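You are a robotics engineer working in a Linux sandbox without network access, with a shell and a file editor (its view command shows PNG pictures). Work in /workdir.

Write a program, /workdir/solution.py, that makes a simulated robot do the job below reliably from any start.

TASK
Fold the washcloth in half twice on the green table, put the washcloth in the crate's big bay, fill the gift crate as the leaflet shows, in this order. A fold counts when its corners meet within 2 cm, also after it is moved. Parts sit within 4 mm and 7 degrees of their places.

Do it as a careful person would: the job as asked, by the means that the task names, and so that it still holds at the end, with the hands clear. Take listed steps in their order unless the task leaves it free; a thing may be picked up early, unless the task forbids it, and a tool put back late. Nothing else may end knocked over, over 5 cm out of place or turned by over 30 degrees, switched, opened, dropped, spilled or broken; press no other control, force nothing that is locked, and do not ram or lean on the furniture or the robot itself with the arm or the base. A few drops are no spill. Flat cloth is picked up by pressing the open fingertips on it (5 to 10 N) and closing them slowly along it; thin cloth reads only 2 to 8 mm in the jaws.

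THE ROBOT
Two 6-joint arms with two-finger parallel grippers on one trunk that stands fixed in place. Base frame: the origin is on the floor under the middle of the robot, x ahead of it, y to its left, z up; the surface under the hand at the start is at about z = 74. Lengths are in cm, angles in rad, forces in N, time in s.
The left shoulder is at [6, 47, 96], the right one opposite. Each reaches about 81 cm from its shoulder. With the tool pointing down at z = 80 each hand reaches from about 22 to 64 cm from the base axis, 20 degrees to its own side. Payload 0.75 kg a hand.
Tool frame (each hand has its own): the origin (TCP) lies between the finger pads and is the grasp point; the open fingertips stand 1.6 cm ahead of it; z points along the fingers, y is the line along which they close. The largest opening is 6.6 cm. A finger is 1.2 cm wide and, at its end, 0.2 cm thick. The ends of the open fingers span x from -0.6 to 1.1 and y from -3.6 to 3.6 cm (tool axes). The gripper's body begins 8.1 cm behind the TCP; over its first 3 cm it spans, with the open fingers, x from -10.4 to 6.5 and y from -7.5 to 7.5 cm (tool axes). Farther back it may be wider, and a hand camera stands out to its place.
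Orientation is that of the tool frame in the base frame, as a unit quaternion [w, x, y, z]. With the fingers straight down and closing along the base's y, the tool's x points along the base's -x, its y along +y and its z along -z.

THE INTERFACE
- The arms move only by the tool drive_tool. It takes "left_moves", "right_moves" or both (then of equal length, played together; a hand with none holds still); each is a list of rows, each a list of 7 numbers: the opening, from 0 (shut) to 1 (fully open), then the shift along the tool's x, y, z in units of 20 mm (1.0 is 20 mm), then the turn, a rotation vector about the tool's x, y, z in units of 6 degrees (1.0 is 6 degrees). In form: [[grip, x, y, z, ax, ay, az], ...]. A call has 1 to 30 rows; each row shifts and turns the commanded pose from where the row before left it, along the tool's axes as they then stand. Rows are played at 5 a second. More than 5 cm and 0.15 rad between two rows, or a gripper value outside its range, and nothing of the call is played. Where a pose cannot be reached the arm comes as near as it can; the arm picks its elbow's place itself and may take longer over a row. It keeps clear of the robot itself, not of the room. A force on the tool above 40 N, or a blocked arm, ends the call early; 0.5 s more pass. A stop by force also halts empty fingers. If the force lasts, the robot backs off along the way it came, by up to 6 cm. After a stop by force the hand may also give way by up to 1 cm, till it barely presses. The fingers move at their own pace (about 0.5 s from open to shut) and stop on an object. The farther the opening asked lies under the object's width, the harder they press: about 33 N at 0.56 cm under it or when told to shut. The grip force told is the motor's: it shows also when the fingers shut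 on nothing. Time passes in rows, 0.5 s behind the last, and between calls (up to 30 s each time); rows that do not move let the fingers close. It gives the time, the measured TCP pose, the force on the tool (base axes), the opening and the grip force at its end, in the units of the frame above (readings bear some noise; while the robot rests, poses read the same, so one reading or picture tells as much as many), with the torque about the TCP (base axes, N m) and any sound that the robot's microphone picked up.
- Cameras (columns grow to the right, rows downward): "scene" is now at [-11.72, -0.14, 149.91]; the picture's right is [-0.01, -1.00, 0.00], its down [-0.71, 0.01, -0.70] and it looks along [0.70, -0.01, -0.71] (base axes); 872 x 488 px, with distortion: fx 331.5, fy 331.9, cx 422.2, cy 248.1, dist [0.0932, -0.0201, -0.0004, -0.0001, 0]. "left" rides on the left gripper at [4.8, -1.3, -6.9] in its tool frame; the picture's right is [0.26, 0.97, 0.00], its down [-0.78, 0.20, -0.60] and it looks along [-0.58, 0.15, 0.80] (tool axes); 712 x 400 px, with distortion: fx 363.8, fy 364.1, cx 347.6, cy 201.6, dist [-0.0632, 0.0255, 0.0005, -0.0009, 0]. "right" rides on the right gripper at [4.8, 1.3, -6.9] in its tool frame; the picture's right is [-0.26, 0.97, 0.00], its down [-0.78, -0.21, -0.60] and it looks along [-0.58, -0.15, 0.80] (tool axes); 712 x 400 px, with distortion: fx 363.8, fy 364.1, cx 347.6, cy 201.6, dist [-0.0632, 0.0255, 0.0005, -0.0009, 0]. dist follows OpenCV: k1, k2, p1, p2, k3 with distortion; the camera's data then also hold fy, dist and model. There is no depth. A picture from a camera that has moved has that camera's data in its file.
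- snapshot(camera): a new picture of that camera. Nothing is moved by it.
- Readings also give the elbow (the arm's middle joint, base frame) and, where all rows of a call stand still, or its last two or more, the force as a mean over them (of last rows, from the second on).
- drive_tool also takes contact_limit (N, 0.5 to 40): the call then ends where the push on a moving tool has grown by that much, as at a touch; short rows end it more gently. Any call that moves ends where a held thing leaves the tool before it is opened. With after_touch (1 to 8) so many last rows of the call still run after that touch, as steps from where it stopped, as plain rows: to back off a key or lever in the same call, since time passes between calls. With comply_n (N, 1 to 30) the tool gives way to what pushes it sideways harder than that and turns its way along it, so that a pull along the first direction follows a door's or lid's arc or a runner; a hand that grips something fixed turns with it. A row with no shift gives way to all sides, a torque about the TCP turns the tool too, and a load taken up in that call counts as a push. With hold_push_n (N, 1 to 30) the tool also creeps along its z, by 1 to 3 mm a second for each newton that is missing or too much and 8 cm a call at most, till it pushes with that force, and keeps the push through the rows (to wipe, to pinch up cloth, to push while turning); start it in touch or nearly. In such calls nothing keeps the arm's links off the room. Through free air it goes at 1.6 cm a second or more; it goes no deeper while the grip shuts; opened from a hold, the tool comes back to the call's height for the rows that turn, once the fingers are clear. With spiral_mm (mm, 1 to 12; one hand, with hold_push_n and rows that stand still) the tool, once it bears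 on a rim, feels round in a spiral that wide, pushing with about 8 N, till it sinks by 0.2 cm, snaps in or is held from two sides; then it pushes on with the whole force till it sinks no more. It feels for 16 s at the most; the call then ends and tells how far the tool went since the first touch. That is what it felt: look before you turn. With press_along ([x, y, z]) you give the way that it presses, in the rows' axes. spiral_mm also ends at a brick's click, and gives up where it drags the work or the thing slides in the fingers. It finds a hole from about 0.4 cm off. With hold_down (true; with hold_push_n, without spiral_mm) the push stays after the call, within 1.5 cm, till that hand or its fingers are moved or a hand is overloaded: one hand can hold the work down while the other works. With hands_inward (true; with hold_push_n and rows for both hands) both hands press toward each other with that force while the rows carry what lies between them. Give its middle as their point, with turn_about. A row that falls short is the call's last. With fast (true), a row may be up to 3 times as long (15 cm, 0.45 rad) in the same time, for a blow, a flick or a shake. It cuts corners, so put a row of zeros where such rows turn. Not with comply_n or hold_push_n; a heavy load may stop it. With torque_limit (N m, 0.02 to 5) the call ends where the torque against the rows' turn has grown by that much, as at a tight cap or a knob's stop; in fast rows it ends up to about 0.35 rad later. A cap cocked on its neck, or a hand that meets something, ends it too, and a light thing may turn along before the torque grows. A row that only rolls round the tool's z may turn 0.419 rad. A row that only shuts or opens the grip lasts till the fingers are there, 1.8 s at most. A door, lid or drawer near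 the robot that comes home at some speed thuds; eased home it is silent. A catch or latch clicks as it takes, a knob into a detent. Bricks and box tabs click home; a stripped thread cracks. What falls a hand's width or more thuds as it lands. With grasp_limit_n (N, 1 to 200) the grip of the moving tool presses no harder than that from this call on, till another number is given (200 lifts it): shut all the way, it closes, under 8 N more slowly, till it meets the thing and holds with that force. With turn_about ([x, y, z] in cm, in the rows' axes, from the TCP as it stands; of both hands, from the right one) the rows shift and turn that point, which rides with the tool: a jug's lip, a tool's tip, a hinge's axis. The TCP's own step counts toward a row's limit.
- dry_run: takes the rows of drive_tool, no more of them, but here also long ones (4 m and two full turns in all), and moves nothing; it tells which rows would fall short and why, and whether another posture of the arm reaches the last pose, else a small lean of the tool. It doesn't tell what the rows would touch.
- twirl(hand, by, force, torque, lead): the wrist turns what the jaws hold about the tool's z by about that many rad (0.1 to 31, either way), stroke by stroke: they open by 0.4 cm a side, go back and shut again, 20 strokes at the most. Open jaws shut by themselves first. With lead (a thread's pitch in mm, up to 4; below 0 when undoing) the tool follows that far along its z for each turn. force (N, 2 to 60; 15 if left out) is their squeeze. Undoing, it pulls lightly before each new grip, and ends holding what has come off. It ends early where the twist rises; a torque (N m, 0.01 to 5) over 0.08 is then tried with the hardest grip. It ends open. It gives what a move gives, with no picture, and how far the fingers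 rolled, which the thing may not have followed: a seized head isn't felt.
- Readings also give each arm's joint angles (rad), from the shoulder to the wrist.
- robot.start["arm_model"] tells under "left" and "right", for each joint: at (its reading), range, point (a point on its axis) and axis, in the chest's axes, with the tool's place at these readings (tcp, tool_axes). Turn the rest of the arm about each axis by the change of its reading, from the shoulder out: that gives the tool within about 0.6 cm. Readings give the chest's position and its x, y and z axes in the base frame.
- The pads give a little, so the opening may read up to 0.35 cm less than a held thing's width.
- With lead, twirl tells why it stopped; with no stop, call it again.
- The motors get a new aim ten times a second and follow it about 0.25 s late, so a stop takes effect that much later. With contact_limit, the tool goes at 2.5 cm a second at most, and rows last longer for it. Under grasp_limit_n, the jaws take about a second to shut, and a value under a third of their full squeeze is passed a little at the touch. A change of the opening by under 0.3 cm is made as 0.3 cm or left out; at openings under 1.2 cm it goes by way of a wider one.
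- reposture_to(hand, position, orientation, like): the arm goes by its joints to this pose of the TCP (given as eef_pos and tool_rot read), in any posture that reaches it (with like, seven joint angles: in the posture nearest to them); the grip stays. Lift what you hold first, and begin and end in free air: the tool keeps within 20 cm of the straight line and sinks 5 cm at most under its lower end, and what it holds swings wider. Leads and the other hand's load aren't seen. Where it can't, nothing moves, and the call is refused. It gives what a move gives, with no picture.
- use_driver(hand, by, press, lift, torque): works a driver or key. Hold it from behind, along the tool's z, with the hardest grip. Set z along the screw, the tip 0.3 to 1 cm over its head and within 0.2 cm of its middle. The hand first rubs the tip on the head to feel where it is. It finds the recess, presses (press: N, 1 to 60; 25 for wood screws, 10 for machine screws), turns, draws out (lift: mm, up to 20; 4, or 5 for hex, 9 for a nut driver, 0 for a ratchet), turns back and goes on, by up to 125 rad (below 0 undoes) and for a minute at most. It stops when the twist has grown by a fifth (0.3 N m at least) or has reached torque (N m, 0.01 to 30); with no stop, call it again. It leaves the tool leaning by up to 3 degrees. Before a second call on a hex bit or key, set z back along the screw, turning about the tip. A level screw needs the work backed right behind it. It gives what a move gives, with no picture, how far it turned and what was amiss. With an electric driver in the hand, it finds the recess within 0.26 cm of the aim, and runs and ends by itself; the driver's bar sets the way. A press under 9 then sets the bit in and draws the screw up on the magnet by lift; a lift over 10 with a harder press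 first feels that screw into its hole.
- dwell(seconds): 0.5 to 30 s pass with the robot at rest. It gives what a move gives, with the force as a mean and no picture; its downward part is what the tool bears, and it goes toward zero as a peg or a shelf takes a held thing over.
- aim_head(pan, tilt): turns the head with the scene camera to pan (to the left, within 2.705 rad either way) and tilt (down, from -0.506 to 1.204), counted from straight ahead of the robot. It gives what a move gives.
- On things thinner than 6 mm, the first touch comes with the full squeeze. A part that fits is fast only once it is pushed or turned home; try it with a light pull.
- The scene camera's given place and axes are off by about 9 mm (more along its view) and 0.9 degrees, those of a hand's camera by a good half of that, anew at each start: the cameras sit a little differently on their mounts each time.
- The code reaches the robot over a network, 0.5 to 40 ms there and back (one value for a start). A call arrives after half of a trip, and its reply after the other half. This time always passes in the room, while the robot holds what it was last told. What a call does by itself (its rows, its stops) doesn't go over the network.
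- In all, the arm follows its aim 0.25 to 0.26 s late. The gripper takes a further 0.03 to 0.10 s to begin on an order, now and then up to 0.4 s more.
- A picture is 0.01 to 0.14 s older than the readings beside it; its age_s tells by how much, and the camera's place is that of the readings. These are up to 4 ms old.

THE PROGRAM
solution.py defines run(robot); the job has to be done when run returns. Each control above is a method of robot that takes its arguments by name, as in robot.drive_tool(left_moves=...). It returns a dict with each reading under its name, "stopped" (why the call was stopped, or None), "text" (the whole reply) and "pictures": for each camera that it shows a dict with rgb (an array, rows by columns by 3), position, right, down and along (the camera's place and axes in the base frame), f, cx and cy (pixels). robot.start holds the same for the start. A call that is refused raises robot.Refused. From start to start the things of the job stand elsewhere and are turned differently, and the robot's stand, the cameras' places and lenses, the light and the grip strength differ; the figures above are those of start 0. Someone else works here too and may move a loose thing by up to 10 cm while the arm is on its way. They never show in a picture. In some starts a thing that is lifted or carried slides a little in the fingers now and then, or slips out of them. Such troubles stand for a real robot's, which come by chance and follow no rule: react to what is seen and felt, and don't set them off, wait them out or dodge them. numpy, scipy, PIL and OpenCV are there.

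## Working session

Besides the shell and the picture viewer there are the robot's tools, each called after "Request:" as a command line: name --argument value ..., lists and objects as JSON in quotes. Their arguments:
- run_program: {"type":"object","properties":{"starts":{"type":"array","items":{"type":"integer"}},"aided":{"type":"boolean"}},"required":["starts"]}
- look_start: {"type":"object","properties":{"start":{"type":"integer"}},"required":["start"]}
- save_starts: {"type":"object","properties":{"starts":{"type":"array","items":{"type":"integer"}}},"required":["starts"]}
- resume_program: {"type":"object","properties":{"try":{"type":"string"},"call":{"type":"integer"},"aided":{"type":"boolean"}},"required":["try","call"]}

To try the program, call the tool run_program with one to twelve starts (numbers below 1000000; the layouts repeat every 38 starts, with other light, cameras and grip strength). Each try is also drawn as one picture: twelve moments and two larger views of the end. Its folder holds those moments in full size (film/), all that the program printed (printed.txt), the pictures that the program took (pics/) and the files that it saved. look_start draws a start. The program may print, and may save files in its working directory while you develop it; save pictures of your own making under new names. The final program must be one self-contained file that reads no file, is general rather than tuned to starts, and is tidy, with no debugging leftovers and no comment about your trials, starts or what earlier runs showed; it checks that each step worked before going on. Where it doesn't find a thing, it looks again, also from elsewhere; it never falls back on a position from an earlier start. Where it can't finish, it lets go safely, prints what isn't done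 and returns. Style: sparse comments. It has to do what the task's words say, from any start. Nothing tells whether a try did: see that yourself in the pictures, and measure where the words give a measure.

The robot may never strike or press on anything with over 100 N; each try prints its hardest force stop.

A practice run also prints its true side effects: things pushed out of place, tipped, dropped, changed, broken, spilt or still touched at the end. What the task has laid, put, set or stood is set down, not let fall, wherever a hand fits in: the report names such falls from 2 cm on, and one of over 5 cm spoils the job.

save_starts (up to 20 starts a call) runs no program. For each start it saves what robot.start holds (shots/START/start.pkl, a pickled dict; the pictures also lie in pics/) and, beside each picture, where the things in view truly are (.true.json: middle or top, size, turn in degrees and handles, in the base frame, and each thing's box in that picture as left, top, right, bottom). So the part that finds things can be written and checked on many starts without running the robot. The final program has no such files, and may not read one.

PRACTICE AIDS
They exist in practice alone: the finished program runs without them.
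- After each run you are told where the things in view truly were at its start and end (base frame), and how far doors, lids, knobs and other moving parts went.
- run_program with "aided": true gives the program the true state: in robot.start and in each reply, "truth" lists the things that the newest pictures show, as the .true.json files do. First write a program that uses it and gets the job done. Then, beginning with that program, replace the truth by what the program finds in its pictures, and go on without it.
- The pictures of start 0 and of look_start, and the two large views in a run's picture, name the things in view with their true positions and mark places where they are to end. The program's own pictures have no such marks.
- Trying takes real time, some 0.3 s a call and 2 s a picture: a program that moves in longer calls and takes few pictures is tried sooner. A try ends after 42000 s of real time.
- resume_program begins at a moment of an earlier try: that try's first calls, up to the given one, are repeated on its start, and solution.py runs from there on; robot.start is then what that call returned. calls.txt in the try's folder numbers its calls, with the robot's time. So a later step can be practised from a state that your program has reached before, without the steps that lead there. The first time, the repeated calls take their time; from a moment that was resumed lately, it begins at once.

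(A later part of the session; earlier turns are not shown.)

```bash
cd /workdir && cat src/g_plates.py
```

```text
from src.f_cloth import *


# The dividers and the card

# Pairs of grips, the left hand's and the right hand's: place along the plate, height, lean
GRIPS = {kind: [[pose((x, 0, z), facing(180, lean)) for x, z, lean in pair] for pair in pairs] for kind, *pairs in (
    ("long", ((-7.9, 3.5, -40), (0.9, 3.9, 12))),
    ("short", ((-5.0, 3.5, -40), (3.3, 3.9, 12)), ((-1.6, 3.8, -40), (3.3, 3.9, 26))),
    ("card", ((-2.2, 3.3, -45), (1.6, 5.4, 20))))}
SEATS = (pose((0, -10.1, 0.6), rz(180)), pose((3.25, -10.1, 0.6), rz(-90)), pose((-3.25, -10.1, 0.6), rz(-90)),
         pose((-10.35, 6.03, 1.2), rz(-90)))
MEETING = pose((34, 0, 80), rz(-90))
FLIP = pose(R=rz(180))
SHAPES = {kind: Shape(boxes, step=0.25) for kind, boxes in PLATES.items()}
CLAMPED = (0.2, 0.05, 0.25, 0.008, 0.02, 0.008)
SEATED = (0.15, 0.1, 0.3, 0.01, 0.02, 0.005)


def clamped(grip):
    """A plate's pose in the hand once the pads have squared it."""
    R = rexp(np.cross(grip[:3, 1], Y * np.sign(grip[1, 1]))) @ grip[:3, :3]
    return pose(grip[:3, 3] * (1, 0, 1), R)


def entry(kind):
    """Poses of a plate relative to its seat: one corner goes in first and bears on that end of the slot.
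    The card is also pressed flat against the crate's wall."""
    if kind == "card":
        end, steps = -1, ((-0.6, -0.45, 4.8, 12, 3), (-0.6, -0.45, 3.4, 12, 3), (-0.6, 0.3, 3.4, 12, 3),
                          (-0.6, 0.3, 2.2, 12, 3), (0.3, 0.3, 2.2, 12, 3), (0.45, 0.35, 2.2, 2, 2),
                          (0.4, 0.3, 1.7, -1.5, 1), (0.05, 0.08, 1.2, 0, 0), (0, 0.03, 0.45, 0, 0))
    else:
        tilt = 6 if kind == "long" else 9
        end, steps = 1, ((-0.25, 0, 5.8, tilt, 0), (-0.25, 0, 3.9, tilt, 0), (0.15, 0, 3.8, tilt, 0),
                         (0.22, 0, 3.8, 0, 0), (0, 0, 2.7, 0, 0), (0, 0, -0.1, 0, 0))
    half = PLATES[kind][0][1]
    return [pose((end * (half + x), y, z), rx(roll) @ ry(end * tilt)) @ pose(-end * half * X)
            for x, y, z, tilt, roll in steps]


class Fitting(Folding):
    def holds_plate(self, arm, kind):
        return -0.17 < arm.width - 2 * PLATES[kind][0][3] < 0.15

    def rack_grips(self, index):
        """The plate's frame in the rack, from either end, and the pair of grips that the left hand has room for."""
        world, (kind, slot) = self.world, SLOTS[index]

        def free(frame, grip, least):
            T = world.place("rack") @ frame @ grip
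            way = T, T @ pose(-2.5 * Z), T @ pose(-5.5 * Z), shifted(T, 3 * Z)
            return self.fits(self.left, way, 2.4, least=least)

        world.shapes["rack"] = rack_shape(SLOTS[index + 1:])
        found = [(frame, pair) for least, pair, frame in product((0.5, 0.25), GRIPS[kind], (slot, slot @ FLIP))
                 if free(frame, pair[0], least)]
        world.shapes["rack"] = rack_shape(SLOTS[index:])
        if not found:
            raise Trouble("the rack is out of reach")
        return found[0]

    def sees_rack(self):
        """Plates may lean in their slots; then the bare rack is matched."""
        world = self.world
        view, full = world.look(self.left), world.shapes["rack"]
        if world.observe(view, "rack", 0.65):
            return True
        world.shapes["rack"] = rack_shape(())
        found = world.observe(view, "rack")
        world.shapes["rack"] = full
        return found

    def straddle(self, arm, T):
        """Brings the fingers to either side of a plate. Tells whether they got there."""
        body, near, arm.opening = self.body, T @ pose(-3.2 * Z), 2.2
        body.go(arm, near, step=1.2)
        body.settle({arm: near}, 0.4, 2)
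        stopped = body.go(arm, T, step=1.0)
        body.note("straddle", stopped, untwist(inv(T) @ arm.tool()))
        if not stopped and np.linalg.norm((T - arm.tool())[:3, 3]) < 1.0:
            body.settle({arm: T}, 0.15, 2)
        return not stopped and np.linalg.norm((T - arm.tool())[:3, 3]) < 0.6

    def draw_plate(self, index):
        """The left hand takes a plate out of the rack. Gives the grip that this leaves for the right hand."""
        body, world, arm = self.body, self.world, self.left
        kind = SLOTS[index][0]
        for _ in range(5):
            frame, (grip, other) = self.rack_grips(index)
            arm.opening, planned = 4.5, world.place("rack") @ frame @ grip
            self.travel({arm: planned @ pose(-5.5 * Z)})
            if not self.sees_rack():
                self.survey()
                continue
            T = world.place("rack") @ frame @ grip
            if np.linalg.norm((T - planned)[:3, 3]) > 1:
                continue
            if self.straddle(arm, T):
                break
            self.back_off(arm, 2.4)
        else:
            raise Trouble("the hand does not get to the plate in the rack")
        body.grip(arm, 0, 3)
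        body.note("left grip", frame[0, 0], grip[0, 3], untwist(inv(T) @ arm.tool()), arm.width)
        world.hold(arm, SHAPES[kind], clamped(inv(arm.tool()) @ T @ inv(grip)), CLAMPED)
        world.shapes["rack"] = rack_shape(SLOTS[index + 1:])
        world.loosen("rack", 0.05)
        out = arm.line(shifted(T, 1.5 * Z), step=0.5)
        if self.holds_plate(arm, kind):
            body.play({arm: out + arm.line(shifted(T, 5 * Z), start=out[-1], step=2.0)})
        body.note("drawn", arm.width, self.truth())
        return other

    def hand_over(self, kind, taker, grip, meeting):
        """The other hand takes the held plate by its faces. Tells whether it has it."""
        world, giver = self.world, self.world.holder
        for _ in range(5):
            taker.opening = 4.5
            self.travel({giver: meeting @ inv(world.in_hand()), taker: meeting @ grip @ pose(-6 * Z)}, last=taker)
            if giver.width < 0.04:
                return False
            if self.watch(["held"], world.look(), world.look(taker)):
                if self.plate_off(meeting) > 1.5:
                    continue
                if self.clamp(kind, taker, grip):
                    self.back_off(giver, min(OPEN, giver.width + 2.1))
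                    return True
            world.loosen("held", 1)
        return False

    def clamp(self, kind, arm, grip):
        """Closes a hand on the faces of the plate before it. Tells whether it holds."""
        body, world = self.body, self.world
        T = world.place("held") @ grip
        if self.straddle(arm, T):
            body.grip(arm, 0, 3)
        body.note("clamp", arm.name, untwist(inv(T) @ arm.tool()), arm.width, self.truth())
        if not self.holds_plate(arm, kind):
            self.back_off(arm, 2.4)
            return False
        world.hold(arm, SHAPES[kind], clamped(inv(arm.tool()) @ world.place("held")), CLAMPED)
        return True

    def back_off(self, arm, opening):
        away = arm.line(arm.target() @ pose(-7 * Z), step=1.8)
        self.body.play({arm: [arm.aim] * 2 + away}, {arm: [opening]})

    def plate_off(self, T):
        """How far the held or standing plate is from a pose, at the worst of its points."""
        P = self.world.shapes["held"].P
        return np.linalg.norm(apply(inv(T) @ self.world.place("held"), P) - P, axis=1).max()

    def watch(self, names, *views):
        """Takes in what pictures show of things. Tells whether all were found."""
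        return np.any([[self.world.observe(view, name, 0.45) for name in names] for view in views], 0).all()

    def gauge_card(self):
        """The hand that holds the card sees only its edge, so the other one looks at its face."""
        world, ((grip_left, grip_right),) = self.world, GRIPS["card"]
        middle = MEETING @ pose((-1.6, 0, 2.8))
        self.left.opening = OPEN
        self.travel({self.left: vantage(self.left, middle[:3, 3], (MEETING @ grip_left)[:3, :3], 18),
                     self.right: middle @ pose(R=rx(40)) @ pose(-2.8 * Z) @ grip_right}, last=self.left)
        world.loosen("held", 0.7)
        world.observe(world.look(self.left), "held")
        self.body.note("gauged", self.truth())

    def enter(self, kind, way):
        """Tells whether the hand got to the end of the way; a card may be left to slide the last bit."""
        body, arm = self.body, self.right
        body.go(arm, way[0], step=0.5)
        body.settle({arm: way[0]}, 0.1)
        entered = -2 if kind == "card" else -1
        stopped = body.play({arm: arm.line(*way[1:entered], step=0.35, turn=0.03)}, contact_limit=26)
        body.note("entry", stopped, untwist(inv(way[entered - 1]) @ arm.tool()), arm.force)
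        if stopped or arm.force[2] > 18:
            return False
        if kind != "card":
            body.settle({arm: way[-2]}, 0.15, 2)
        body.play({arm: arm.line(*way[entered:], step=0.4)}, contact_limit=18)
        body.note("entered", untwist(inv(way[-1]) @ arm.tool()), arm.force, self.truth())
        return np.linalg.norm((way[-1] - arm.tool())[:3, 3]) < (1.4 if kind == "card" else 0.65)

    def insert(self, kind, seat):
        """Lowers the held plate into its slot. Tells whether it is in."""
        body, world, arm = self.body, self.world, self.right
        names = ("crate",) if kind == "card" else ("crate", "held")

        def poses():
            return [world.place("crate") @ seat @ pose(aside * Y) @ T @ inv(world.in_hand()) for T in entry(kind)]

        for attempt, aside in enumerate((0, -0.2, 0.2, 0, -0.3, 0.3, 0)):
            if kind == "card":
                self.gauge_card()
            above = shifted(poses()[0], 1.0 * Z)
            self.travel({arm: above, self.left: PARK["left"]})
            view = world.look()
            if not self.holds_plate(arm, kind):
                return False
            if not self.watch(names, view, world.look(arm)):
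                world.track(view, "crate")
                continue
            body.note("hover", self.truth())
            way = poses()
            if np.linalg.norm((way[0] - above)[:3, 3]) > 2.5:
                continue
            home = self.enter(kind, way)
            if not home:
                world.loosen("held", 0.7)
            if kind != "card":
                found = self.watch(names, world.look(), world.look(arm))
                home = self.plate_off(world.place("crate") @ seat) < 0.9 and (found or home or attempt > 1)
                body.note("seat", found, self.plate_off(world.place("crate") @ seat), self.truth())
            if home:
                return True
            body.go(arm, shifted(arm.target(), (above[2, 3] - arm.target()[2, 3]) * Z), step=0.7)
        raise Trouble(f"the {kind} plate does not go in")

    def stands_in(self, kind, T, *arms):
        """Tells whether the cameras show a plate standing free at a pose."""
        self.world.hold(None, SHAPES[kind], T, SEATED)
        seen = any(self.world.observe(self.world.look(arm), "held", 0.45) for arm in arms)
        self.body.note("stands", seen, self.plate_off(T), self.truth())
        return seen and self.plate_off(T) < 0.6


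# A plate that has got away

FLAT = {kind: pose(R=rx(90)) @ pose(-shape.middle) for kind, shape in SHAPES.items()}
LYING = (0.4, 0.6, 0.4, 0.08, 0.04, 0.04)
PINCHED = (0.2, 0.15, 0.2, 0.02, 0.03, 0.03)
# Slots and print, which tell a plate's top from its bottom
MARKS = {"long": list(product((-3.25, 3.25), [0.1], (2.6, 3.1, 3.6))),
         "short": list(product([0], [0.1], (0.5, 1, 1.5))),
         "card": list(product(np.linspace(-1.6, 1.6, 17), [0.1], (3.8, 4.0, 4.2, 4.4)))}


def floor_at(P, floors):
    """The height of the table, or of one of the floors, under each point."""
    camera = pose((40, 0, 900), DOWN)
    rays = unit(apply(inv(camera), P))
    return 900 - cast(camera, rays, floors)[0] * rays[:, 2]


def resting(kind, T, floors):
    """The pose in which a lying plate comes to rest from about the pose T."""
    flat = T @ inv(FLAT[kind])
    P = (0.85 * apply(FLAT[kind], SHAPES[kind].P)) @ flat[:3, :3].T
    z, *slope = linprog(X, -np.c_[np.ones(len(P)), P[:, :2]], -floor_at(P + flat[:3, 3], floors), bounds=(None, None)).x
    R = rexp(np.cross(flat[:3, 2], unit(Z - vec(*slope, 0)))) @ flat[:3, :3]
    return pose((*flat[:2, 3], z + PLATES[kind][0][3]), R) @ FLAT[kind]


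def locate_plate(view, camera, kind, spots, known, slants, least):
    """The pose in which a lying plate's colour best fills its outline, or None; known upright things are left out."""
    paints = ("white",) if kind == "card" else ("purple", "pink")
    v, u = np.nonzero(view.mask(*paints))
    rays = view.rays(np.c_[u, v])
    upright = apply(camera, rays * cast(camera, rays, known)[0][:, None])[:, 2] > TABLE + 1.6
    view.label[v[upright], u[upright]] = -1
    spots = spots[view.shows(camera, spots[:, None] + vec(X, Y, -X, -Y), *paints).mean(1) > 0.4]
    rim = np.array([(x, y, 0) for x, y in product((-1, -0.7, -0.35, 0, 0.35, 0.7, 1), repeat=2)
                    if 1 in (abs(x), abs(y))])
    half, best = apply(FLAT[kind], SHAPES[kind].P).max(0), (least, None)
    for slant, yaw in product(slants, range(0, 180, 3)) if len(spots) else ():
        R, at = rz(yaw) @ rx(slant), spots * (1, 1, 0) + (TABLE + 1) * Z if slant else spots
        inside, outside = (view.shows(camera, at[:, None] + (rim * (half + d)) @ R.T, *paints).mean(1)
                           for d in ((-0.3, 0.4) if view.arm else (-0.8, 0.6)))
        if (inside - outside).max() > best[0]:
            best = (inside - outside).max(), pose(at[np.argmax(inside - outside)], R) @ FLAT[kind]
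    return best[1]


def edge_grips(kind):
    """Poses of a hand that has a flat plate's edges between its fingertips, each with the width of that grip."""
    places = {"long": [(x, 0, 0, 4.2) for x in (-4.5, 4.5, -7.5, 7.5)],
              "short": [(x, 0, 0, 4.2) for x in (-2, 2, -4.5, 4.5)],
              "card": [(0, 1.2, 90, 5.0), (1.4, 0, 0, 5.6), (-1.4, 0, 0, 5.6)]}[kind]
    for lean, (x, y, yaw, span), turn in product((0, 10, -10, 20, -20), places, (0, 180)):
        T = tip_pose(vec(x, y, -PLATES[kind][0][3]), facing(yaw + turn, lean))
        yield inv(FLAT[kind]) @ T @ pose(-0.35 * X), span


class Retrieving(Fitting):
    def floors(self):
        return [(Shape(boxes), self.world.place(name)) for name, boxes in (("rack", RACK), ("crate", CRATE))]

    def sees_lying(self, kind, more_views):
        """Looks for a plate that lies anywhere, and then along it from above, where a standing one would look thin."""
        world, shape, floors = self.world, SHAPES[kind], self.floors()

        def locate(view, spots, *search):
            spots[:, 2] = floor_at(spots, floors) + 0.3
            return locate_plate(view, world.camera(view), kind, spots, world.solids(), *search)

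        def rate(T):
            world.hold(None, shape, T, LYING)
            M, _, share, _ = world.match(view, "held")
            face, marks = (view.sample(view.project(apply(M, P)))
                           for P in (0.7 * shape.P + 0.3 * shape.middle, MARKS[kind]))
            self.body.note("rate", T[:3, 3], share, np.linalg.norm(marks - np.median(face, 0), axis=1).mean())
            return share + np.linalg.norm(marks - np.median(face, 0), axis=1).mean() / 100

        scene, area = world.look(), table_spots(world.front + 1, 70, world.right_end + 2, world.left_end - 2, 0.4)
        hints = (locate(view, area, [0], 0.45) for view in chain([scene], more_views))
        T = next((T for T in hints if T is not None), None)
        if T is None:
            return False
        x, y, _ = middle = apply(T, shape.middle)
        arm = self.left if y > 0 else self.right
        yaw = np.degrees(np.arctan2(T[1, 0], T[0, 0]))
        poses = (vantage(arm, middle, facing(yaw + turn, lean), 25, (0, -0.05))
                 for lean in range(25, -30, -5) for turn in (0, 180, 25, 155, -25, 205))
        above = next((U for U in poses if self.fits(arm, [U])), None)
        if above is None:
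            return False
        arm.opening = OPEN
        self.travel({arm: above})
        view = world.look(arm)
        T = locate(view, table_spots(x - 3, x + 3, y - 3, y + 3, 0.2), (0, 21, -21), 0.55)
        if T is not None:
            T = resting(kind, T, floors) @ inv(FLAT[kind])
            turns = range(0, 360, 90 if kind == "card" else 180)
            world.hold(None, shape, max((T @ pose(R=rz(turn)) @ FLAT[kind] for turn in turns), key=rate), LYING)
            self.watch(["held"], view, scene)
            T = resting(kind, world.place("held"), floors)
            self.body.note("found", world.place("held")[:3].T, self.plate_off(T), self.truth())
            if self.plate_off(T) < 0.7:
                world.hold(None, shape, T, (0.2, 0.05, 0.2, 0.01, 0.02, 0.005))
        self.park()
        return T is not None

    def pass_plan(self, kind, giver, held):
        """How the other hand can take a plate that is held by its edges, each hand coming from its own side.
        Gives the taker, its pair of grips, the plate's end that these count from, and the meeting; or None."""
        taker, plans = self.left if giver is self.right else self.right, []
        for roll, yaw, end, pair in product(range(-75, 76, 15), range(0, 360, 15), (pose(), FLIP), GRIPS[kind]):
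            meeting = pose((36, 0, 87), rz(yaw) @ rx(roll)) @ pose(-SHAPES[kind].middle)
            poses = {giver: meeting @ inv(held @ end), taker: meeting @ pair[taker is self.right]}
            spread = poses[self.right][1, 2] - poses[self.left][1, 2]
            if spread > 0.5 and all(arm.reaches(T, 0.1) and arm.reaches(T @ pose(-7 * Z)) for arm, T in poses.items()):
                plans.append((spread, poses, (taker, pair, end, meeting)))
        for _, poses, plan in sorted(plans, key=lambda entry: -entry[0]):
            if apart(*(arm.hull(arm.joints(T), 2.4 if arm is taker else 6) for arm, T in poses.items())) > 0.5:
                return plan
        return None

    def pinch_edges(self, kind, arm, grip, span):
        """Presses the fingertips down on either side of the lying plate and lifts it. Tells whether they hold."""
        body, world = self.body, self.world
        T = world.place("held") @ grip
        body.go(arm, T @ pose(-0.8 * Z), step=1.0)
        body.settle({arm: T @ pose(-0.8 * Z)}, 0.1)
        if not body.play({arm: arm.line(T, step=0.3) + [arm.joints(T)] * 3}, hold_push_n=4):
            body.grip(arm, 0, 4, hold_push_n=3)
        body.note("edges", untwist(inv(T) @ arm.tool()), arm.width)
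        if abs(arm.width - span + 0.15) > 0.4:
            body.grip(arm, min(OPEN, span + 1.4))
        body.go(arm, shifted(T, 1.5 * Z), shifted(T, 4 * Z), step=0.8)
        body.anchor(arm)
        body.note("edges lifted", arm.width, self.truth())
        if abs(arm.width - span + 0.15) > 0.4:
            return False
        world.hold(arm, SHAPES[kind], inv(grip), PINCHED)
        return True

    def approach(self, arm, grip, opening):
        """Tells whether the hand, from just before its grip, sees the plate where it was."""
        before, arm.opening = self.world.place("held"), opening
        self.travel({arm: before @ grip @ pose(-6 * Z)})
        return self.world.observe(self.world.look(arm), "held", 0.35) and self.plate_off(before) < 1.5

    def lifts(self, kind, T):
        """The hands, grips and widths with which there is room to lift a plate that lies at T."""
        for arm, (grip, span) in product(self.arms, edge_grips(kind)):
            poses = [T @ grip @ pose(-0.7 * Z), T @ grip @ pose(-6 * Z), shifted(T @ grip, 4 * Z)]
            if self.fits(arm, poses, min(OPEN, span + 1.4), least=0.15):
                yield arm, grip, span

    def slides(self, kind):
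        """Ways along which the lying plate can slide to where it is easy to lift, the shortest first."""
        world, P, floors = self.world, SHAPES[kind].P, self.floors()
        ways = {heading: [world.place("held")] for heading in range(0, 360, 30)}
        for step, heading in product(range(15), list(ways)):
            if heading in ways:
                T = resting(kind, shifted(ways[heading][-1], rz(heading) @ X), floors)
                before, Q = apply(ways[heading][-1], P), apply(T, P)
                climbs = Q[:, 2].max() > before[:, 2].max() + 0.9
                overhangs = Q[:, 0].min() < min(world.front + 3, before[:, 0].min())
                if climbs or overhangs or world.clearance(Q + 0.4 * Z) < 0:
                    del ways[heading]
                    continue
                ways[heading].append(T)
                if step > 1 and all(len(list(self.lifts(kind, U))) > 5 for U in ways[heading][-2:]):
                    yield ways[heading]

    def slide_clear(self, kind):
        """Draws the lying plate along under two fingertips."""
        body, top = self.body, PLATES[kind][0][3] * Z
        presses = [inv(FLAT[kind]) @ tip_pose(top, facing(yaw, lean)) for lean in (0, 15, -15, 30, -30, 45, -45)
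                   for yaw in (90, -90)]
        for way in self.slides(kind):
            for arm, press in product(self.arms, presses):
                poses = [T @ press for T in way]
                if self.fits(arm, [T @ pose(-d * Z) for T in poses for d in (0.7, 6)], 3, least=0.15):
                    if self.approach(arm, press, 3):
                        body.go(arm, poses[0], step=1.0)
                        body.play({arm: [arm.aim] * 4}, hold_push_n=4)
                        body.play({arm: arm.line(*poses[1:], step=0.4)}, hold_push_n=4)
                        body.note("slid", apply(way[-1], SHAPES[kind].middle), untwist(inv(poses[-1]) @ arm.tool()), arm.force)
                        self.back_off(arm, 3)
                        arm.lost = True
                    return
        raise Trouble(f"the fallen {kind} plate is out of reach")

    def take_lying(self, index):
        """One hand lifts the plate by its edges and the other takes it by its faces. Gives the right hand's grip."""
        world, kind = self.world, SLOTS[index][0]
        for arm, grip, span in self.lifts(kind, world.place("held")):
            plan = self.pass_plan(kind, arm, inv(grip))
            if plan:
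                break
        else:
            return self.slide_clear(kind)
        taker, pair, end, meeting = plan
        if self.approach(arm, grip, min(OPEN, span + 1.4)) and self.pinch_edges(kind, arm, grip, span):
            world.hold(arm, SHAPES[kind], world.in_hand() @ end, PINCHED)
            if self.hand_over(kind, taker, pair[taker is self.right], meeting):
                self.park(arm)
        return pair[1]

    def take_again(self, index):
        """Draws a plate out of the crate that stands there amiss."""
        world, arm, kind = self.world, self.right, SLOTS[index][0]
        seat, grip = world.place("crate") @ SEATS[index], GRIPS[kind][0][1]
        world.hold(None, SHAPES[kind], seat, (0.4, 0.5, 0.8, 0.1, 0.07, 0.03))
        world.observe(world.look(), "held", 0.45)
        if self.plate_off(seat) < 4 and self.approach(arm, grip, 4.5) and self.clamp(kind, arm, grip):
            self.body.go(arm, seat @ pose(6 * Z) @ inv(world.in_hand()), step=0.6, turn=0.03)
        return grip

    def pack_plate(self, index):
        world, kind, seat = self.world, SLOTS[index][0], SEATS[index]
        take = standing = self.draw_plate
        for attempt in range(8):
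            try:
                grip = take(index)
                if world.holder is self.left and self.holds_plate(self.left, kind):
                    self.hand_over(kind, self.right, grip, MEETING @ pose(-grip[0, 3] * X))
                inserted = world.holder is self.right and self.holds_plate(self.right, kind) and self.insert(kind, seat)
            except Slip:
                inserted = False
            arm = world.holder
            if arm and not inserted and arm.width > 0.04:
                raise Trouble(f"the {kind} plate does not show in the hand")
            world.drop()
            if arm:
                self.back_off(arm, 1.4)
            if arm is self.right:
                standing = self.take_again
                if self.stands_in(kind, world.place("crate") @ seat, arm, None):
                    world.drop()
                    world.shapes["crate"] = Shape(world.shapes["crate"].boxes + boxes_at(seat, PLATES[kind]))
                    return
            world.drop()
            self.survey()
            take = self.take_lying if self.sees_lying(kind, self.other_views() if attempt else ()) else standing
        raise Trouble(f"the {kind} plate has got away")
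```

```bash
cd /workdir && cat src/f_cloth.py
```

```text
from src.e_setup import *


# The washcloth

SHEET = 29.6
SKEW = 28
DRAPE = ((19, 15.8, 12), (18, 14.8, 15), (9.6, 11.8, 50), (4.3, 6, 55), (0, 1.2, 30))
STRIP = np.array([(x, y, z) for y in np.linspace(-15.4, 15.4, 22) for x in np.linspace(-2, 21, 17)
                  for z in ((0.5,) if x < 14 else (1.2, 5))])


def sharp_corner(P, corner, inward):
    """Where the two edges that leave a corner of an outline meet."""
    lines = []
    for turn in (45, -45):
        d = rz(turn)[:2, :2] @ inward
        n = vec(-d[1], d[0])
        along, off, fit = (P - corner) @ d, (P - corner) @ n, vec(0, 0)
        for within in (1.5, 0.6, 0.25):
            m = (along > 1) & (along < 6) & (np.abs(off - np.polyval(fit, along)) < np.minimum(within, 0.8 * along))
            if m.sum() < 15 or np.ptp(along[m]) < 1.5:
                return corner
            fit = np.polyfit(along[m], off[m], 1)
        lines.append((n - fit[0] * d, fit[1]))
    return corner + np.linalg.solve([line[0] for line in lines], [line[1] for line in lines])


def squared(P):
    """The frame of the smallest rectangle round an outline, its x most nearly ahead, and the outline in it."""
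    middle, _, _, yaw = rectangle(P)
    T = pose((*middle, TABLE), rexp(Z * ((yaw + np.pi / 4) % (np.pi / 2) - np.pi / 4)))
    return T, apply(inv(T), P)


def ends(Q, row, within=1.2):
    """The right and the left end of an outline along one of its rows; NaN where it does not show."""
    y = Q[np.abs(Q[:, 0] - row) < within, 1]
    sides = y < y.min(initial=99) + 0.8, y > y.max(initial=-99) - 0.8
    return [np.median(y[m]) if m.sum() > 3 else np.nan for m in sides]


def far_edge(Q, y):
    return Q[np.abs(Q[:, 1] - y) < 1, 0].max()


def edge_pose(T, row, y, height, roll, lean):
    """Fingertips at a place of the frame T, closing along its y; a roll swings them that way."""
    return T @ tip_pose(vec(row, y, height), rx(roll) @ facing(0, lean))


def edge_pinch(T, row, edge, lean, opening, bunch, heights, rolls):
    """Poses for a pinch in which one finger pins the cloth while the other pushes its edge up against it."""
    return [edge_pose(T, row, edge - 0.55 + (opening + k * (opening - bunch)) / 2, np.interp(k, (0, 1), heights),
                      np.interp(k, (0, 1), rolls), lean) for k in np.linspace(0, 1, 11)]


def crease_pinch(T, row, edge, lean):
    """The roll keeps the outer finger on the table, where it scoops up the lowest layer too."""
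    return edge_pinch(T, row, edge, lean, 6.5, 1.6, (0.6, 0.4), (12, 28))


def fold_way(T, row, right, middle, lean):
    """Poses that carry the strip's right end from above its middle most of the way over to the left end."""
    stop = 2 * middle - right - 7.2
    return [edge_pose(T, row + 0.2, y, height, roll, lean) for y, height, roll in
            ((middle - 6, 9, 10), (middle - 1, 8.5, 18), (stop - 2, 6.8, 26), (stop, 4.6, 30))]


def followed(before, after):
    """How the left end of an outline has moved."""
    after = after[after[:, 1] > after[:, 1].max() - 9]
    M, tree = pose(Y * (after[:, 1].max() - before[:, 1].max())), cKDTree(before)
    for _ in range(40):
        gap, nearest = tree.query(apply(inv(M), after))
        near = gap <= np.percentile(gap, 90)
        P, Q = before[nearest[near]], after[near]
        C = (P - P.mean(0)).T @ (Q - Q.mean(0))
        R = rexp(Z * np.arctan2(C[0, 1] - C[1, 0], C[0, 0] + C[1, 1]))
        M = pose(Q.mean(0) - R @ P.mean(0), R)
    return M


def off_middle(Q, tips):
    """How far the line midway between an outline's near and far edge lies beyond each fingertip."""
    rows = [(y, Q[np.abs(Q[:, 1] - y) < 0.5, 0]) for y in np.arange(-11.0, 12)]
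    middles = [(y, (np.median(x[x < -4]) + np.median(x[x > 4])) / 2) for y, x in rows
               if (x < -4).any() and (x > 4).any()]
    if len(middles) < 6:
        return np.zeros(len(tips))
    slope, offset = theilslopes(*np.array(middles).T[::-1], method="joint")[:2]
    return offset + slope * tips[:, 1] - tips[:, 0]


def drape_way(arm, T, half, lean):
    """Poses that lay the hanging cloth down toward the robot; a flat descent keeps its edges from tucking in."""
    return [T @ tip_pose(vec(x, arm.side * half, height), ry(-tilt) @ facing(-90 * arm.side, lean))
            for x, height, tilt in DRAPE]


class Cramped(Trouble):
    pass


class Folding(Setup):
    def outline(self, height, bare=False):
        """The cloth's outline in the scene camera's picture; with bare, only where the table shows beside it."""
        view = self.world.look()
        mask = cv2.morphologyEx(view.mask("cloth").astype(np.uint8), cv2.MORPH_OPEN, np.ones((3, 3)))
        if mask.sum() < 300:
            return np.zeros((0, 3))
        warm = view.img[..., 0] + view.img[..., 1] - 2 * view.img[..., 2]
        level = (np.median(warm[mask > 0]) + np.median(warm[view.mask("table")])) / 2
        warm = np.where(cv2.dilate(mask, np.ones((5, 5))) > 0, warm, 0)
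        solid = cv2.morphologyEx(mask, cv2.MORPH_CLOSE, np.ones((7, 7))) > 0
        warm = np.where(solid, np.maximum(warm, level + 20), warm)
        uv = (blobs(cv2.resize(warm.astype(np.float32), None, fx=3, fy=3) > level, 0)[0] - 1) / 3
        if bare:
            uv = uv[view.sample(uv, cv2.blur(view.mask("table").astype(np.float32), (7, 7))) > 0.2]
        return on_plane(view, self.world.camera(view), uv, TABLE + height)

    def pinch(self, poses, outline, opening, bunch, push, least):
        """Presses the open fingertips on the cloth, closes them along it and lifts. Tells whether all hands hold."""
        body = self.body
        above = {arm: shifted(T[0], 3.2 * Z) for arm, T in poses.items()}
        for arm in poses:
            arm.opening = opening
        self.travel(above)
        body.settle(above, 0.2)
        now = self.outline(outline[0, 2] - TABLE, bare=True)
        if len(now) < 50 or np.median(cKDTree(outline).query(now)[0]) > 0.5:
            return False
        stopped = self.sweep({arm: T[:1] for arm, T in poses.items()}, 0.8)
        stopped = stopped or body.play({arm: [arm.aim] * 4 for arm in poses}, hold_push_n=push)
        stopped = stopped or body.play({arm: [arm.joints(U) for U in T[1:] + T[-1:]] for arm, T in poses.items()},
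                                       {arm: [*np.linspace(opening, bunch, 11)[1:], 0] for arm in poses},
                                       hold_push_n=push)
        body.note("pinch", stopped, [(untwist(inv(T[-1]) @ arm.tool())[:3], arm.width) for arm, T in poses.items()])
        if stopped or min(arm.width for arm in poses) < least:
            body.play({arm: [arm.aim] * 2 for arm in poses}, {arm: [opening] for arm in poses})
        stopped = self.sweep({arm: [shifted(T[-1], 3.5 * Z)] for arm, T in poses.items()}, 1.2) or stopped
        for arm in poses:
            body.anchor(arm)
        body.note("lifted", stopped, [arm.width for arm in poses])
        return not stopped and all(least <= arm.width < bunch + 1 for arm in poses)

    def make_room(self):
        """Draws the crate 2 cm away from the cloth, by the wall between its bays."""
        arm, crate = self.right, self.world.place("crate")
        way = [edge_pose(crate, 0, y, height, 0, 5)
               for y, height in ((0, 8), (0, 3.5), (-4.9, 3.5), (-1, 3.5), (-1, 8))]
        arm.opening = 1.0
        self.travel({arm: way[0]})
        self.sweep({arm: way[1:]}, 0.8)
        self.world.loosen("crate", 0.7)

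    def strip_places(self, least):
        """Frames in which the cloth can be laid down as a strip and folded again, the roomiest first."""
        world, places = self.world, []
        crate = world.place("crate")
        finger = np.array([(x, -18.7, 0) for x in (6, 10.5)])
        for yaw, x, y in product(range(-20, 21, 5), np.arange(27.5, 44, 1.5), crate[1, 3] + np.arange(33, 41, 0.4)):
            T = pose((x, y, TABLE), rz(yaw))
            P = apply(T, STRIP)
            if P[:, 0].min() > world.front + 1 and (least < 0 or (abs(yaw) <= 10 and x < 37)):
                room = min(1.2, world.clearance(P, floor=False) + 0.3, apply(inv(crate) @ T, finger)[:, 1].min() - 17.0)
                places.append((room - 0.025 * abs(yaw) - 0.06 * x - 0.02 * y, room, T))
        for _, room, T in sorted(places, key=lambda place: -place[0]):
            if room > least and self.second_plan(T, 6.8, -15.4, 0) is not None:
                yield T

    def second_plan(self, T, row, right, middle):
        """The pinch for the second fold, its lean, and the frame to which the strip is drawn to be within reach."""
        arm = self.right
        for least, lean in ((least, lean) for least in (0.2, -0.2) for lean in (5, 15, 25)):
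            pinch = edge_pinch(T, row, right, lean, 5.4, 0.9, (0.3, 0.4), (4, 8))
            for pull in np.arange(0, 13, 1.5) if self.fits(arm, pinch[:1], 5.4, least=least) else ():
                U = T @ pose(-pull * Y)
                way = fold_way(U, row, right, middle, lean)
                if self.fits(arm, [*way, shifted(way[-1], 6.8 * T[:3, 1] - 2 * Z)], 1) and self.fits(
                        arm, crease_pinch(U, row, middle + 2, max(lean, 12))[::10], 6.5):
                    return pinch, lean, U
        return None

    def drape_plan(self, T, corners, room):
        """For both hands: poses that pinch the cloth on its middle line, and those that lay it down."""
        pinches = {}
        for arm, (near, far) in ((self.left, corners[[0, 3]]), (self.right, corners[[1, 2]])):
            pinches[arm] = []
            for least, inset, lean in product((0.5, 0.1), (3.6, 4.1, 5.45), (9, 13, 5, 17, 21, 25, 29)):
                height = 0.25 + 0.45 * np.sin(np.radians(lean - 5))
                p = vec(*(near + far) / 2 - arm.side * vec(0.25, inset) + (0.1, 0), height)
                pinch = [T @ tip_pose(p, facing(-90 * arm.side - SKEW * max(0, 1 - k / 9), lean)) @ pose(-0.45 * X)
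                         for k in range(11)]
                if self.fits(arm, [pinch[0], pinch[-1]], 5, least=least) and arm.reaches(shifted(pinch[-1], 10 * Z)):
                    pinches[arm].append((pinch, SHEET / 2 - inset - 0.5, lean))
        for strip in self.strip_places(room) if all(pinches.values()) else ():
            plan = {}
            for arm in self.arms:
                for pinch, half, lean in pinches[arm][:14]:
                    way = drape_way(arm, strip, half, lean)
                    if self.fits(arm, way, 1):
                        plan[arm] = pinch, [shifted(pinch[-1], 10 * Z), *way]
                        break
            if len(plan) == 2:
                return plan
        raise Cramped("there is no room to fold the washcloth")

    def fold_first(self, outline, room, picky):
        """Lifts the cloth by its middle line, so that the halves hang together, and lays it down.
        The fingers start askew: that shifts the halves by what the outer one loses in the second fold."""
        T, Q = squared(outline)
        Q = Q[:, :2]
        corners = np.array([sharp_corner(Q, Q[np.argmax(Q @ d)], -unit(vec(*d)))
                            for d in ((-1, 1), (-1, -1), (1, -1), (1, 1))])
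        plan = self.drape_plan(T, corners, room)
        pinches = {arm: plan[arm][0] for arm in plan}
        if self.pinch(pinches, outline, 5.0, 0, 9, 0.15):
            self.drape(T, plan, picky)
        else:
            self.spread(pinches)

    def drape(self, T, plan, picky):
        pinches = {arm: plan[arm][0] for arm in plan}
        if not self.held_evenly(T, pinches) and picky:
            return self.spread(pinches)
        if not self.sweep({arm: plan[arm][1][:2] for arm in plan}, 2.0):
            self.sweep({arm: plan[arm][1][2:] for arm in plan})
        self.body.play({arm: [arm.aim] * 3 + arm.line(shifted(arm.target(), 4 * Z), step=1.5) for arm in plan},
                       {arm: [1, 1.8] for arm in plan})

    def held_evenly(self, T, pinches):
        """Tells whether both halves are equally long. The hands lean out of the way, so that the far edge shows."""
        keys = {}
        for arm, pinch in pinches.items():
            poses = [shifted(pinch[-1] @ pose(1.6 * Z, ry(-lean)) @ pose(-1.6 * Z), 3.7 * Z) for lean in (22, 15, 8, 0)]
            keys[arm] = [next((U for U in poses if self.fits(arm, [U], 1)), poses[-1])]
        self.sweep(keys)
        tips = apply(inv(T), [apply(arm.tool(), 1.6 * Z) for arm in pinches])
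        off = off_middle(apply(inv(T), self.outline(0.3, bare=True)), tips)
        self.body.note("off middle", off, tips)
        return np.abs(off).max() < 1.15

    def spread(self, pinches):
        """Undoes a pinch: the fingers open while they press, which pushes the cloth flat again."""
        shut = {arm: pinch[-1:] for arm, pinch in pinches.items()}
        if any(arm.opening == 0 for arm in pinches) and not self.sweep(shut, 0.8):
            self.body.play({arm: [arm.aim] * 13 for arm in pinches},
                           {arm: [0, *np.linspace(0.6, OPEN, 11)] for arm in pinches}, hold_push_n=4)
        self.sweep({arm: [shifted(T[0], 5 * Z)] for arm, T in shut.items()}, 1.2)
        for arm in pinches:
            self.body.anchor(arm)

    def fold_second(self, outline):
        """Carries the strip's right end over until the crease lies on the strip's middle."""
        arm = self.right
        T, Q = squared(outline)
        row = Q[:, 0].max() - 6.7
        right, middle = ends(Q, row)[0], np.mean(ends(Q, row + 4))
        plan = self.second_plan(T, row, right, middle)
        if plan is None:
            raise Cramped("there is no room for the second fold")
        pinch, lean, drawn = plan
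        if self.pinch({arm: pinch}, outline, 5.4, 0.9, 7, 0.53) and not self.sweep(
                {arm: fold_way(drawn, row, right, middle, lean)[:1]}):
            T = T @ followed(Q, apply(inv(T), self.outline(outline[0, 2] - TABLE, bare=True)))
            across = np.clip(far_edge(Q, Q[:, 1].max() - 2) - far_edge(Q, right + 3.4), -1.5, 1.5)
            self.body.note("drawn", untwist(inv(drawn) @ T), row, right, middle, across)
            if not self.sweep({arm: fold_way(T, row + across, right, middle, lean)[1:]}):
                self.lay_over(T, row, middle)
        self.release(arm, 5.0, 1)

    def lay_over(self, T, row, middle):
        """A high pull rolls the crease on; a low one rolls it only to a known place, and then drags the cloth.
        From that place a last, measured high pull brings the ends together."""
        arm = self.right

        def pull(y, z=0):
            for roll in (0, 4, 8):
                U = shifted(arm.target() @ pose(1.6 * Z, rx(-roll)) @ pose(-1.6 * Z), T[:3, :3] @ (0, y + roll / 20, z))
                if self.fits(arm, [U @ pose(2.2 * Y)], 1, least=0):
                    self.body.note("pull", y, z, roll)
                    return not self.sweep({arm: [U]}, 0.6)
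            return False

        def measure():
            Q = apply(inv(T), self.outline(1.2, bare=True))
            return ends(Q[Q[:, 1] < middle + 4], row - 1, 4)[0] - middle, ends(Q, row - 3, 2.5)[1]

        def taken_up():
            """How far over the fingertips are; above the height of a high pull, rising counts too."""
            return (apply(inv(T) @ arm.tool(), 1.6 * Z) - 4.6 * Z) @ (0, 1, 0.33)

        crease, first = measure()
        self.body.note("crease high", crease, first)
        for _ in range(5):
            room = np.fmin(1.0, first - 6.5 - taken_up())
            if not crease < -0.5 or room < 0.2 or not pull(min(-crease, room)):
                break
            crease = measure()[0]
            self.body.note("crease high", crease)
        pull(0.4, -2)
        if crease < 0.1:
            for _ in range(5):
                moved, left = pull(0.8), measure()[1]
                if not (moved and left - first < 0.2):
                    break
            goal = np.fmin(taken_up() + 0.8, left - 5.35)
            self.body.note("tip low", apply(inv(T) @ arm.tool(), 1.6 * Z), left, goal - taken_up())
            pull(-0.1, 2)
            for _ in range(3):
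                self.body.note("tip high", apply(inv(T) @ arm.tool(), 1.6 * Z), goal - taken_up())
                if goal - taken_up() < 0.08 or not pull(goal - taken_up()):
                    break
            self.body.note("tip top", apply(inv(T) @ arm.tool(), 1.6 * Z), goal - taken_up())
            pull(0.5, -2)

    def release(self, arm, opening, side):
        """Opens while the finger that lies on the cloth stays where it is, and draws back."""
        T, widths = arm.target(), np.linspace(min(arm.width, opening), opening, 5)
        path = [arm.joints(T @ pose(Y * side * (width - widths[0]) / 2)) for width in widths[1:]]
        path += arm.line(arm.tool(path[-1]) @ pose(-7 * Z), start=path[-1])
        self.body.play({arm: path}, {arm: widths[1:]})

    def stow(self, outline):
        """Takes the folded cloth by its last crease and draws it over the crate's rim into the big bay,
        just so far that its loose edges slide down the walls, which square them."""
        arm, world = self.right, self.world
        T, Q = squared(outline)

        def way(x=1.3, end=6.0):
            return [edge_pose(world.place("crate"), x, y, height, roll, 5) for y, height, roll in
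                    ((22, 7.3, 10), (14.1, 7.3, 5), (11, 5.6, 5), (8.5, 4.3, 5), (end, 1.9, 8), (6.0, 1.9, 8))]

        for lean in (5, 12, 19, 26):
            pinch = crease_pinch(T, 0, ends(Q, 0)[0], lean)
            if self.fits(arm, [pinch[0], pinch[-1], shifted(pinch[-1], 3.5 * Z)], 6.5) and self.fits(arm, way(), 1.5):
                break
        else:
            raise Trouble("the folded washcloth is out of reach")
        if self.pinch({arm: pinch}, outline, 6.5, 1.6, 7, 0.7) and not self.sweep({arm: way()[:1]}):
            world.track(world.look(), "crate")
            Q = apply(inv(world.place("crate")), self.outline(1.3))
            corner = max(Q[Q[:, 1] > 26], key=lambda p: p[0] + p[1], default=(8.6, 28.5, 0))
            x = np.clip(10.6 - corner[0], 1.2, 2.7)
            if not self.sweep({arm: way(x)[1:3]}):
                trailing = ends(apply(inv(world.place("crate")), self.outline(5.2)), 7, 3)[1]
                self.body.note("trailing", corner, trailing)
                self.sweep({arm: way(x, np.clip(24.6 - np.nan_to_num(trailing), 3.0, 6.0))[3:]}, 1.0)
        self.release(arm, 6.4, -1)
        arm.opening = OPEN

    def pack_cloth(self):
        """Does to the cloth whatever its shape shows to be next."""
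        folds = nudges = 0
        for attempt in range(12):
            self.survey()
            for pan in PANS:
                self.gaze(pan)
                outline = self.outline((0.3, 0.8, 1.3)[folds])
                if len(outline):
                    break
            else:
                raise Trouble("the washcloth was not found")
            T, Q = squared(outline)
            size = np.ptp(Q[:, :2], axis=0)
            self.body.note("cloth", T[:2, 3], size)
            if folds == 2 and (np.abs(apply(inv(self.world.place("crate")), T[:3, 3])[:2] - (0, 6.7)) < 4).all():
                return
            halved = size < 0.65 * SHEET
            folds = int(halved.sum())
            if (size < np.where(halved, 0.42, 0.85) * SHEET).any() or (halved[1] and not halved[0]):
                raise Trouble("the washcloth lies crumpled")
            try:
                if folds:
                    (self.fold_second, self.stow)[folds - 1](outline)
                else:
                    self.fold_first(outline, -0.5 if nudges else 0.5, picky=attempt < 3 + nudges)
            except Cramped:
                if nudges == 2:
                    raise
                nudges += 1
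                self.make_room()
        raise Trouble("the washcloth could not be picked up")
```

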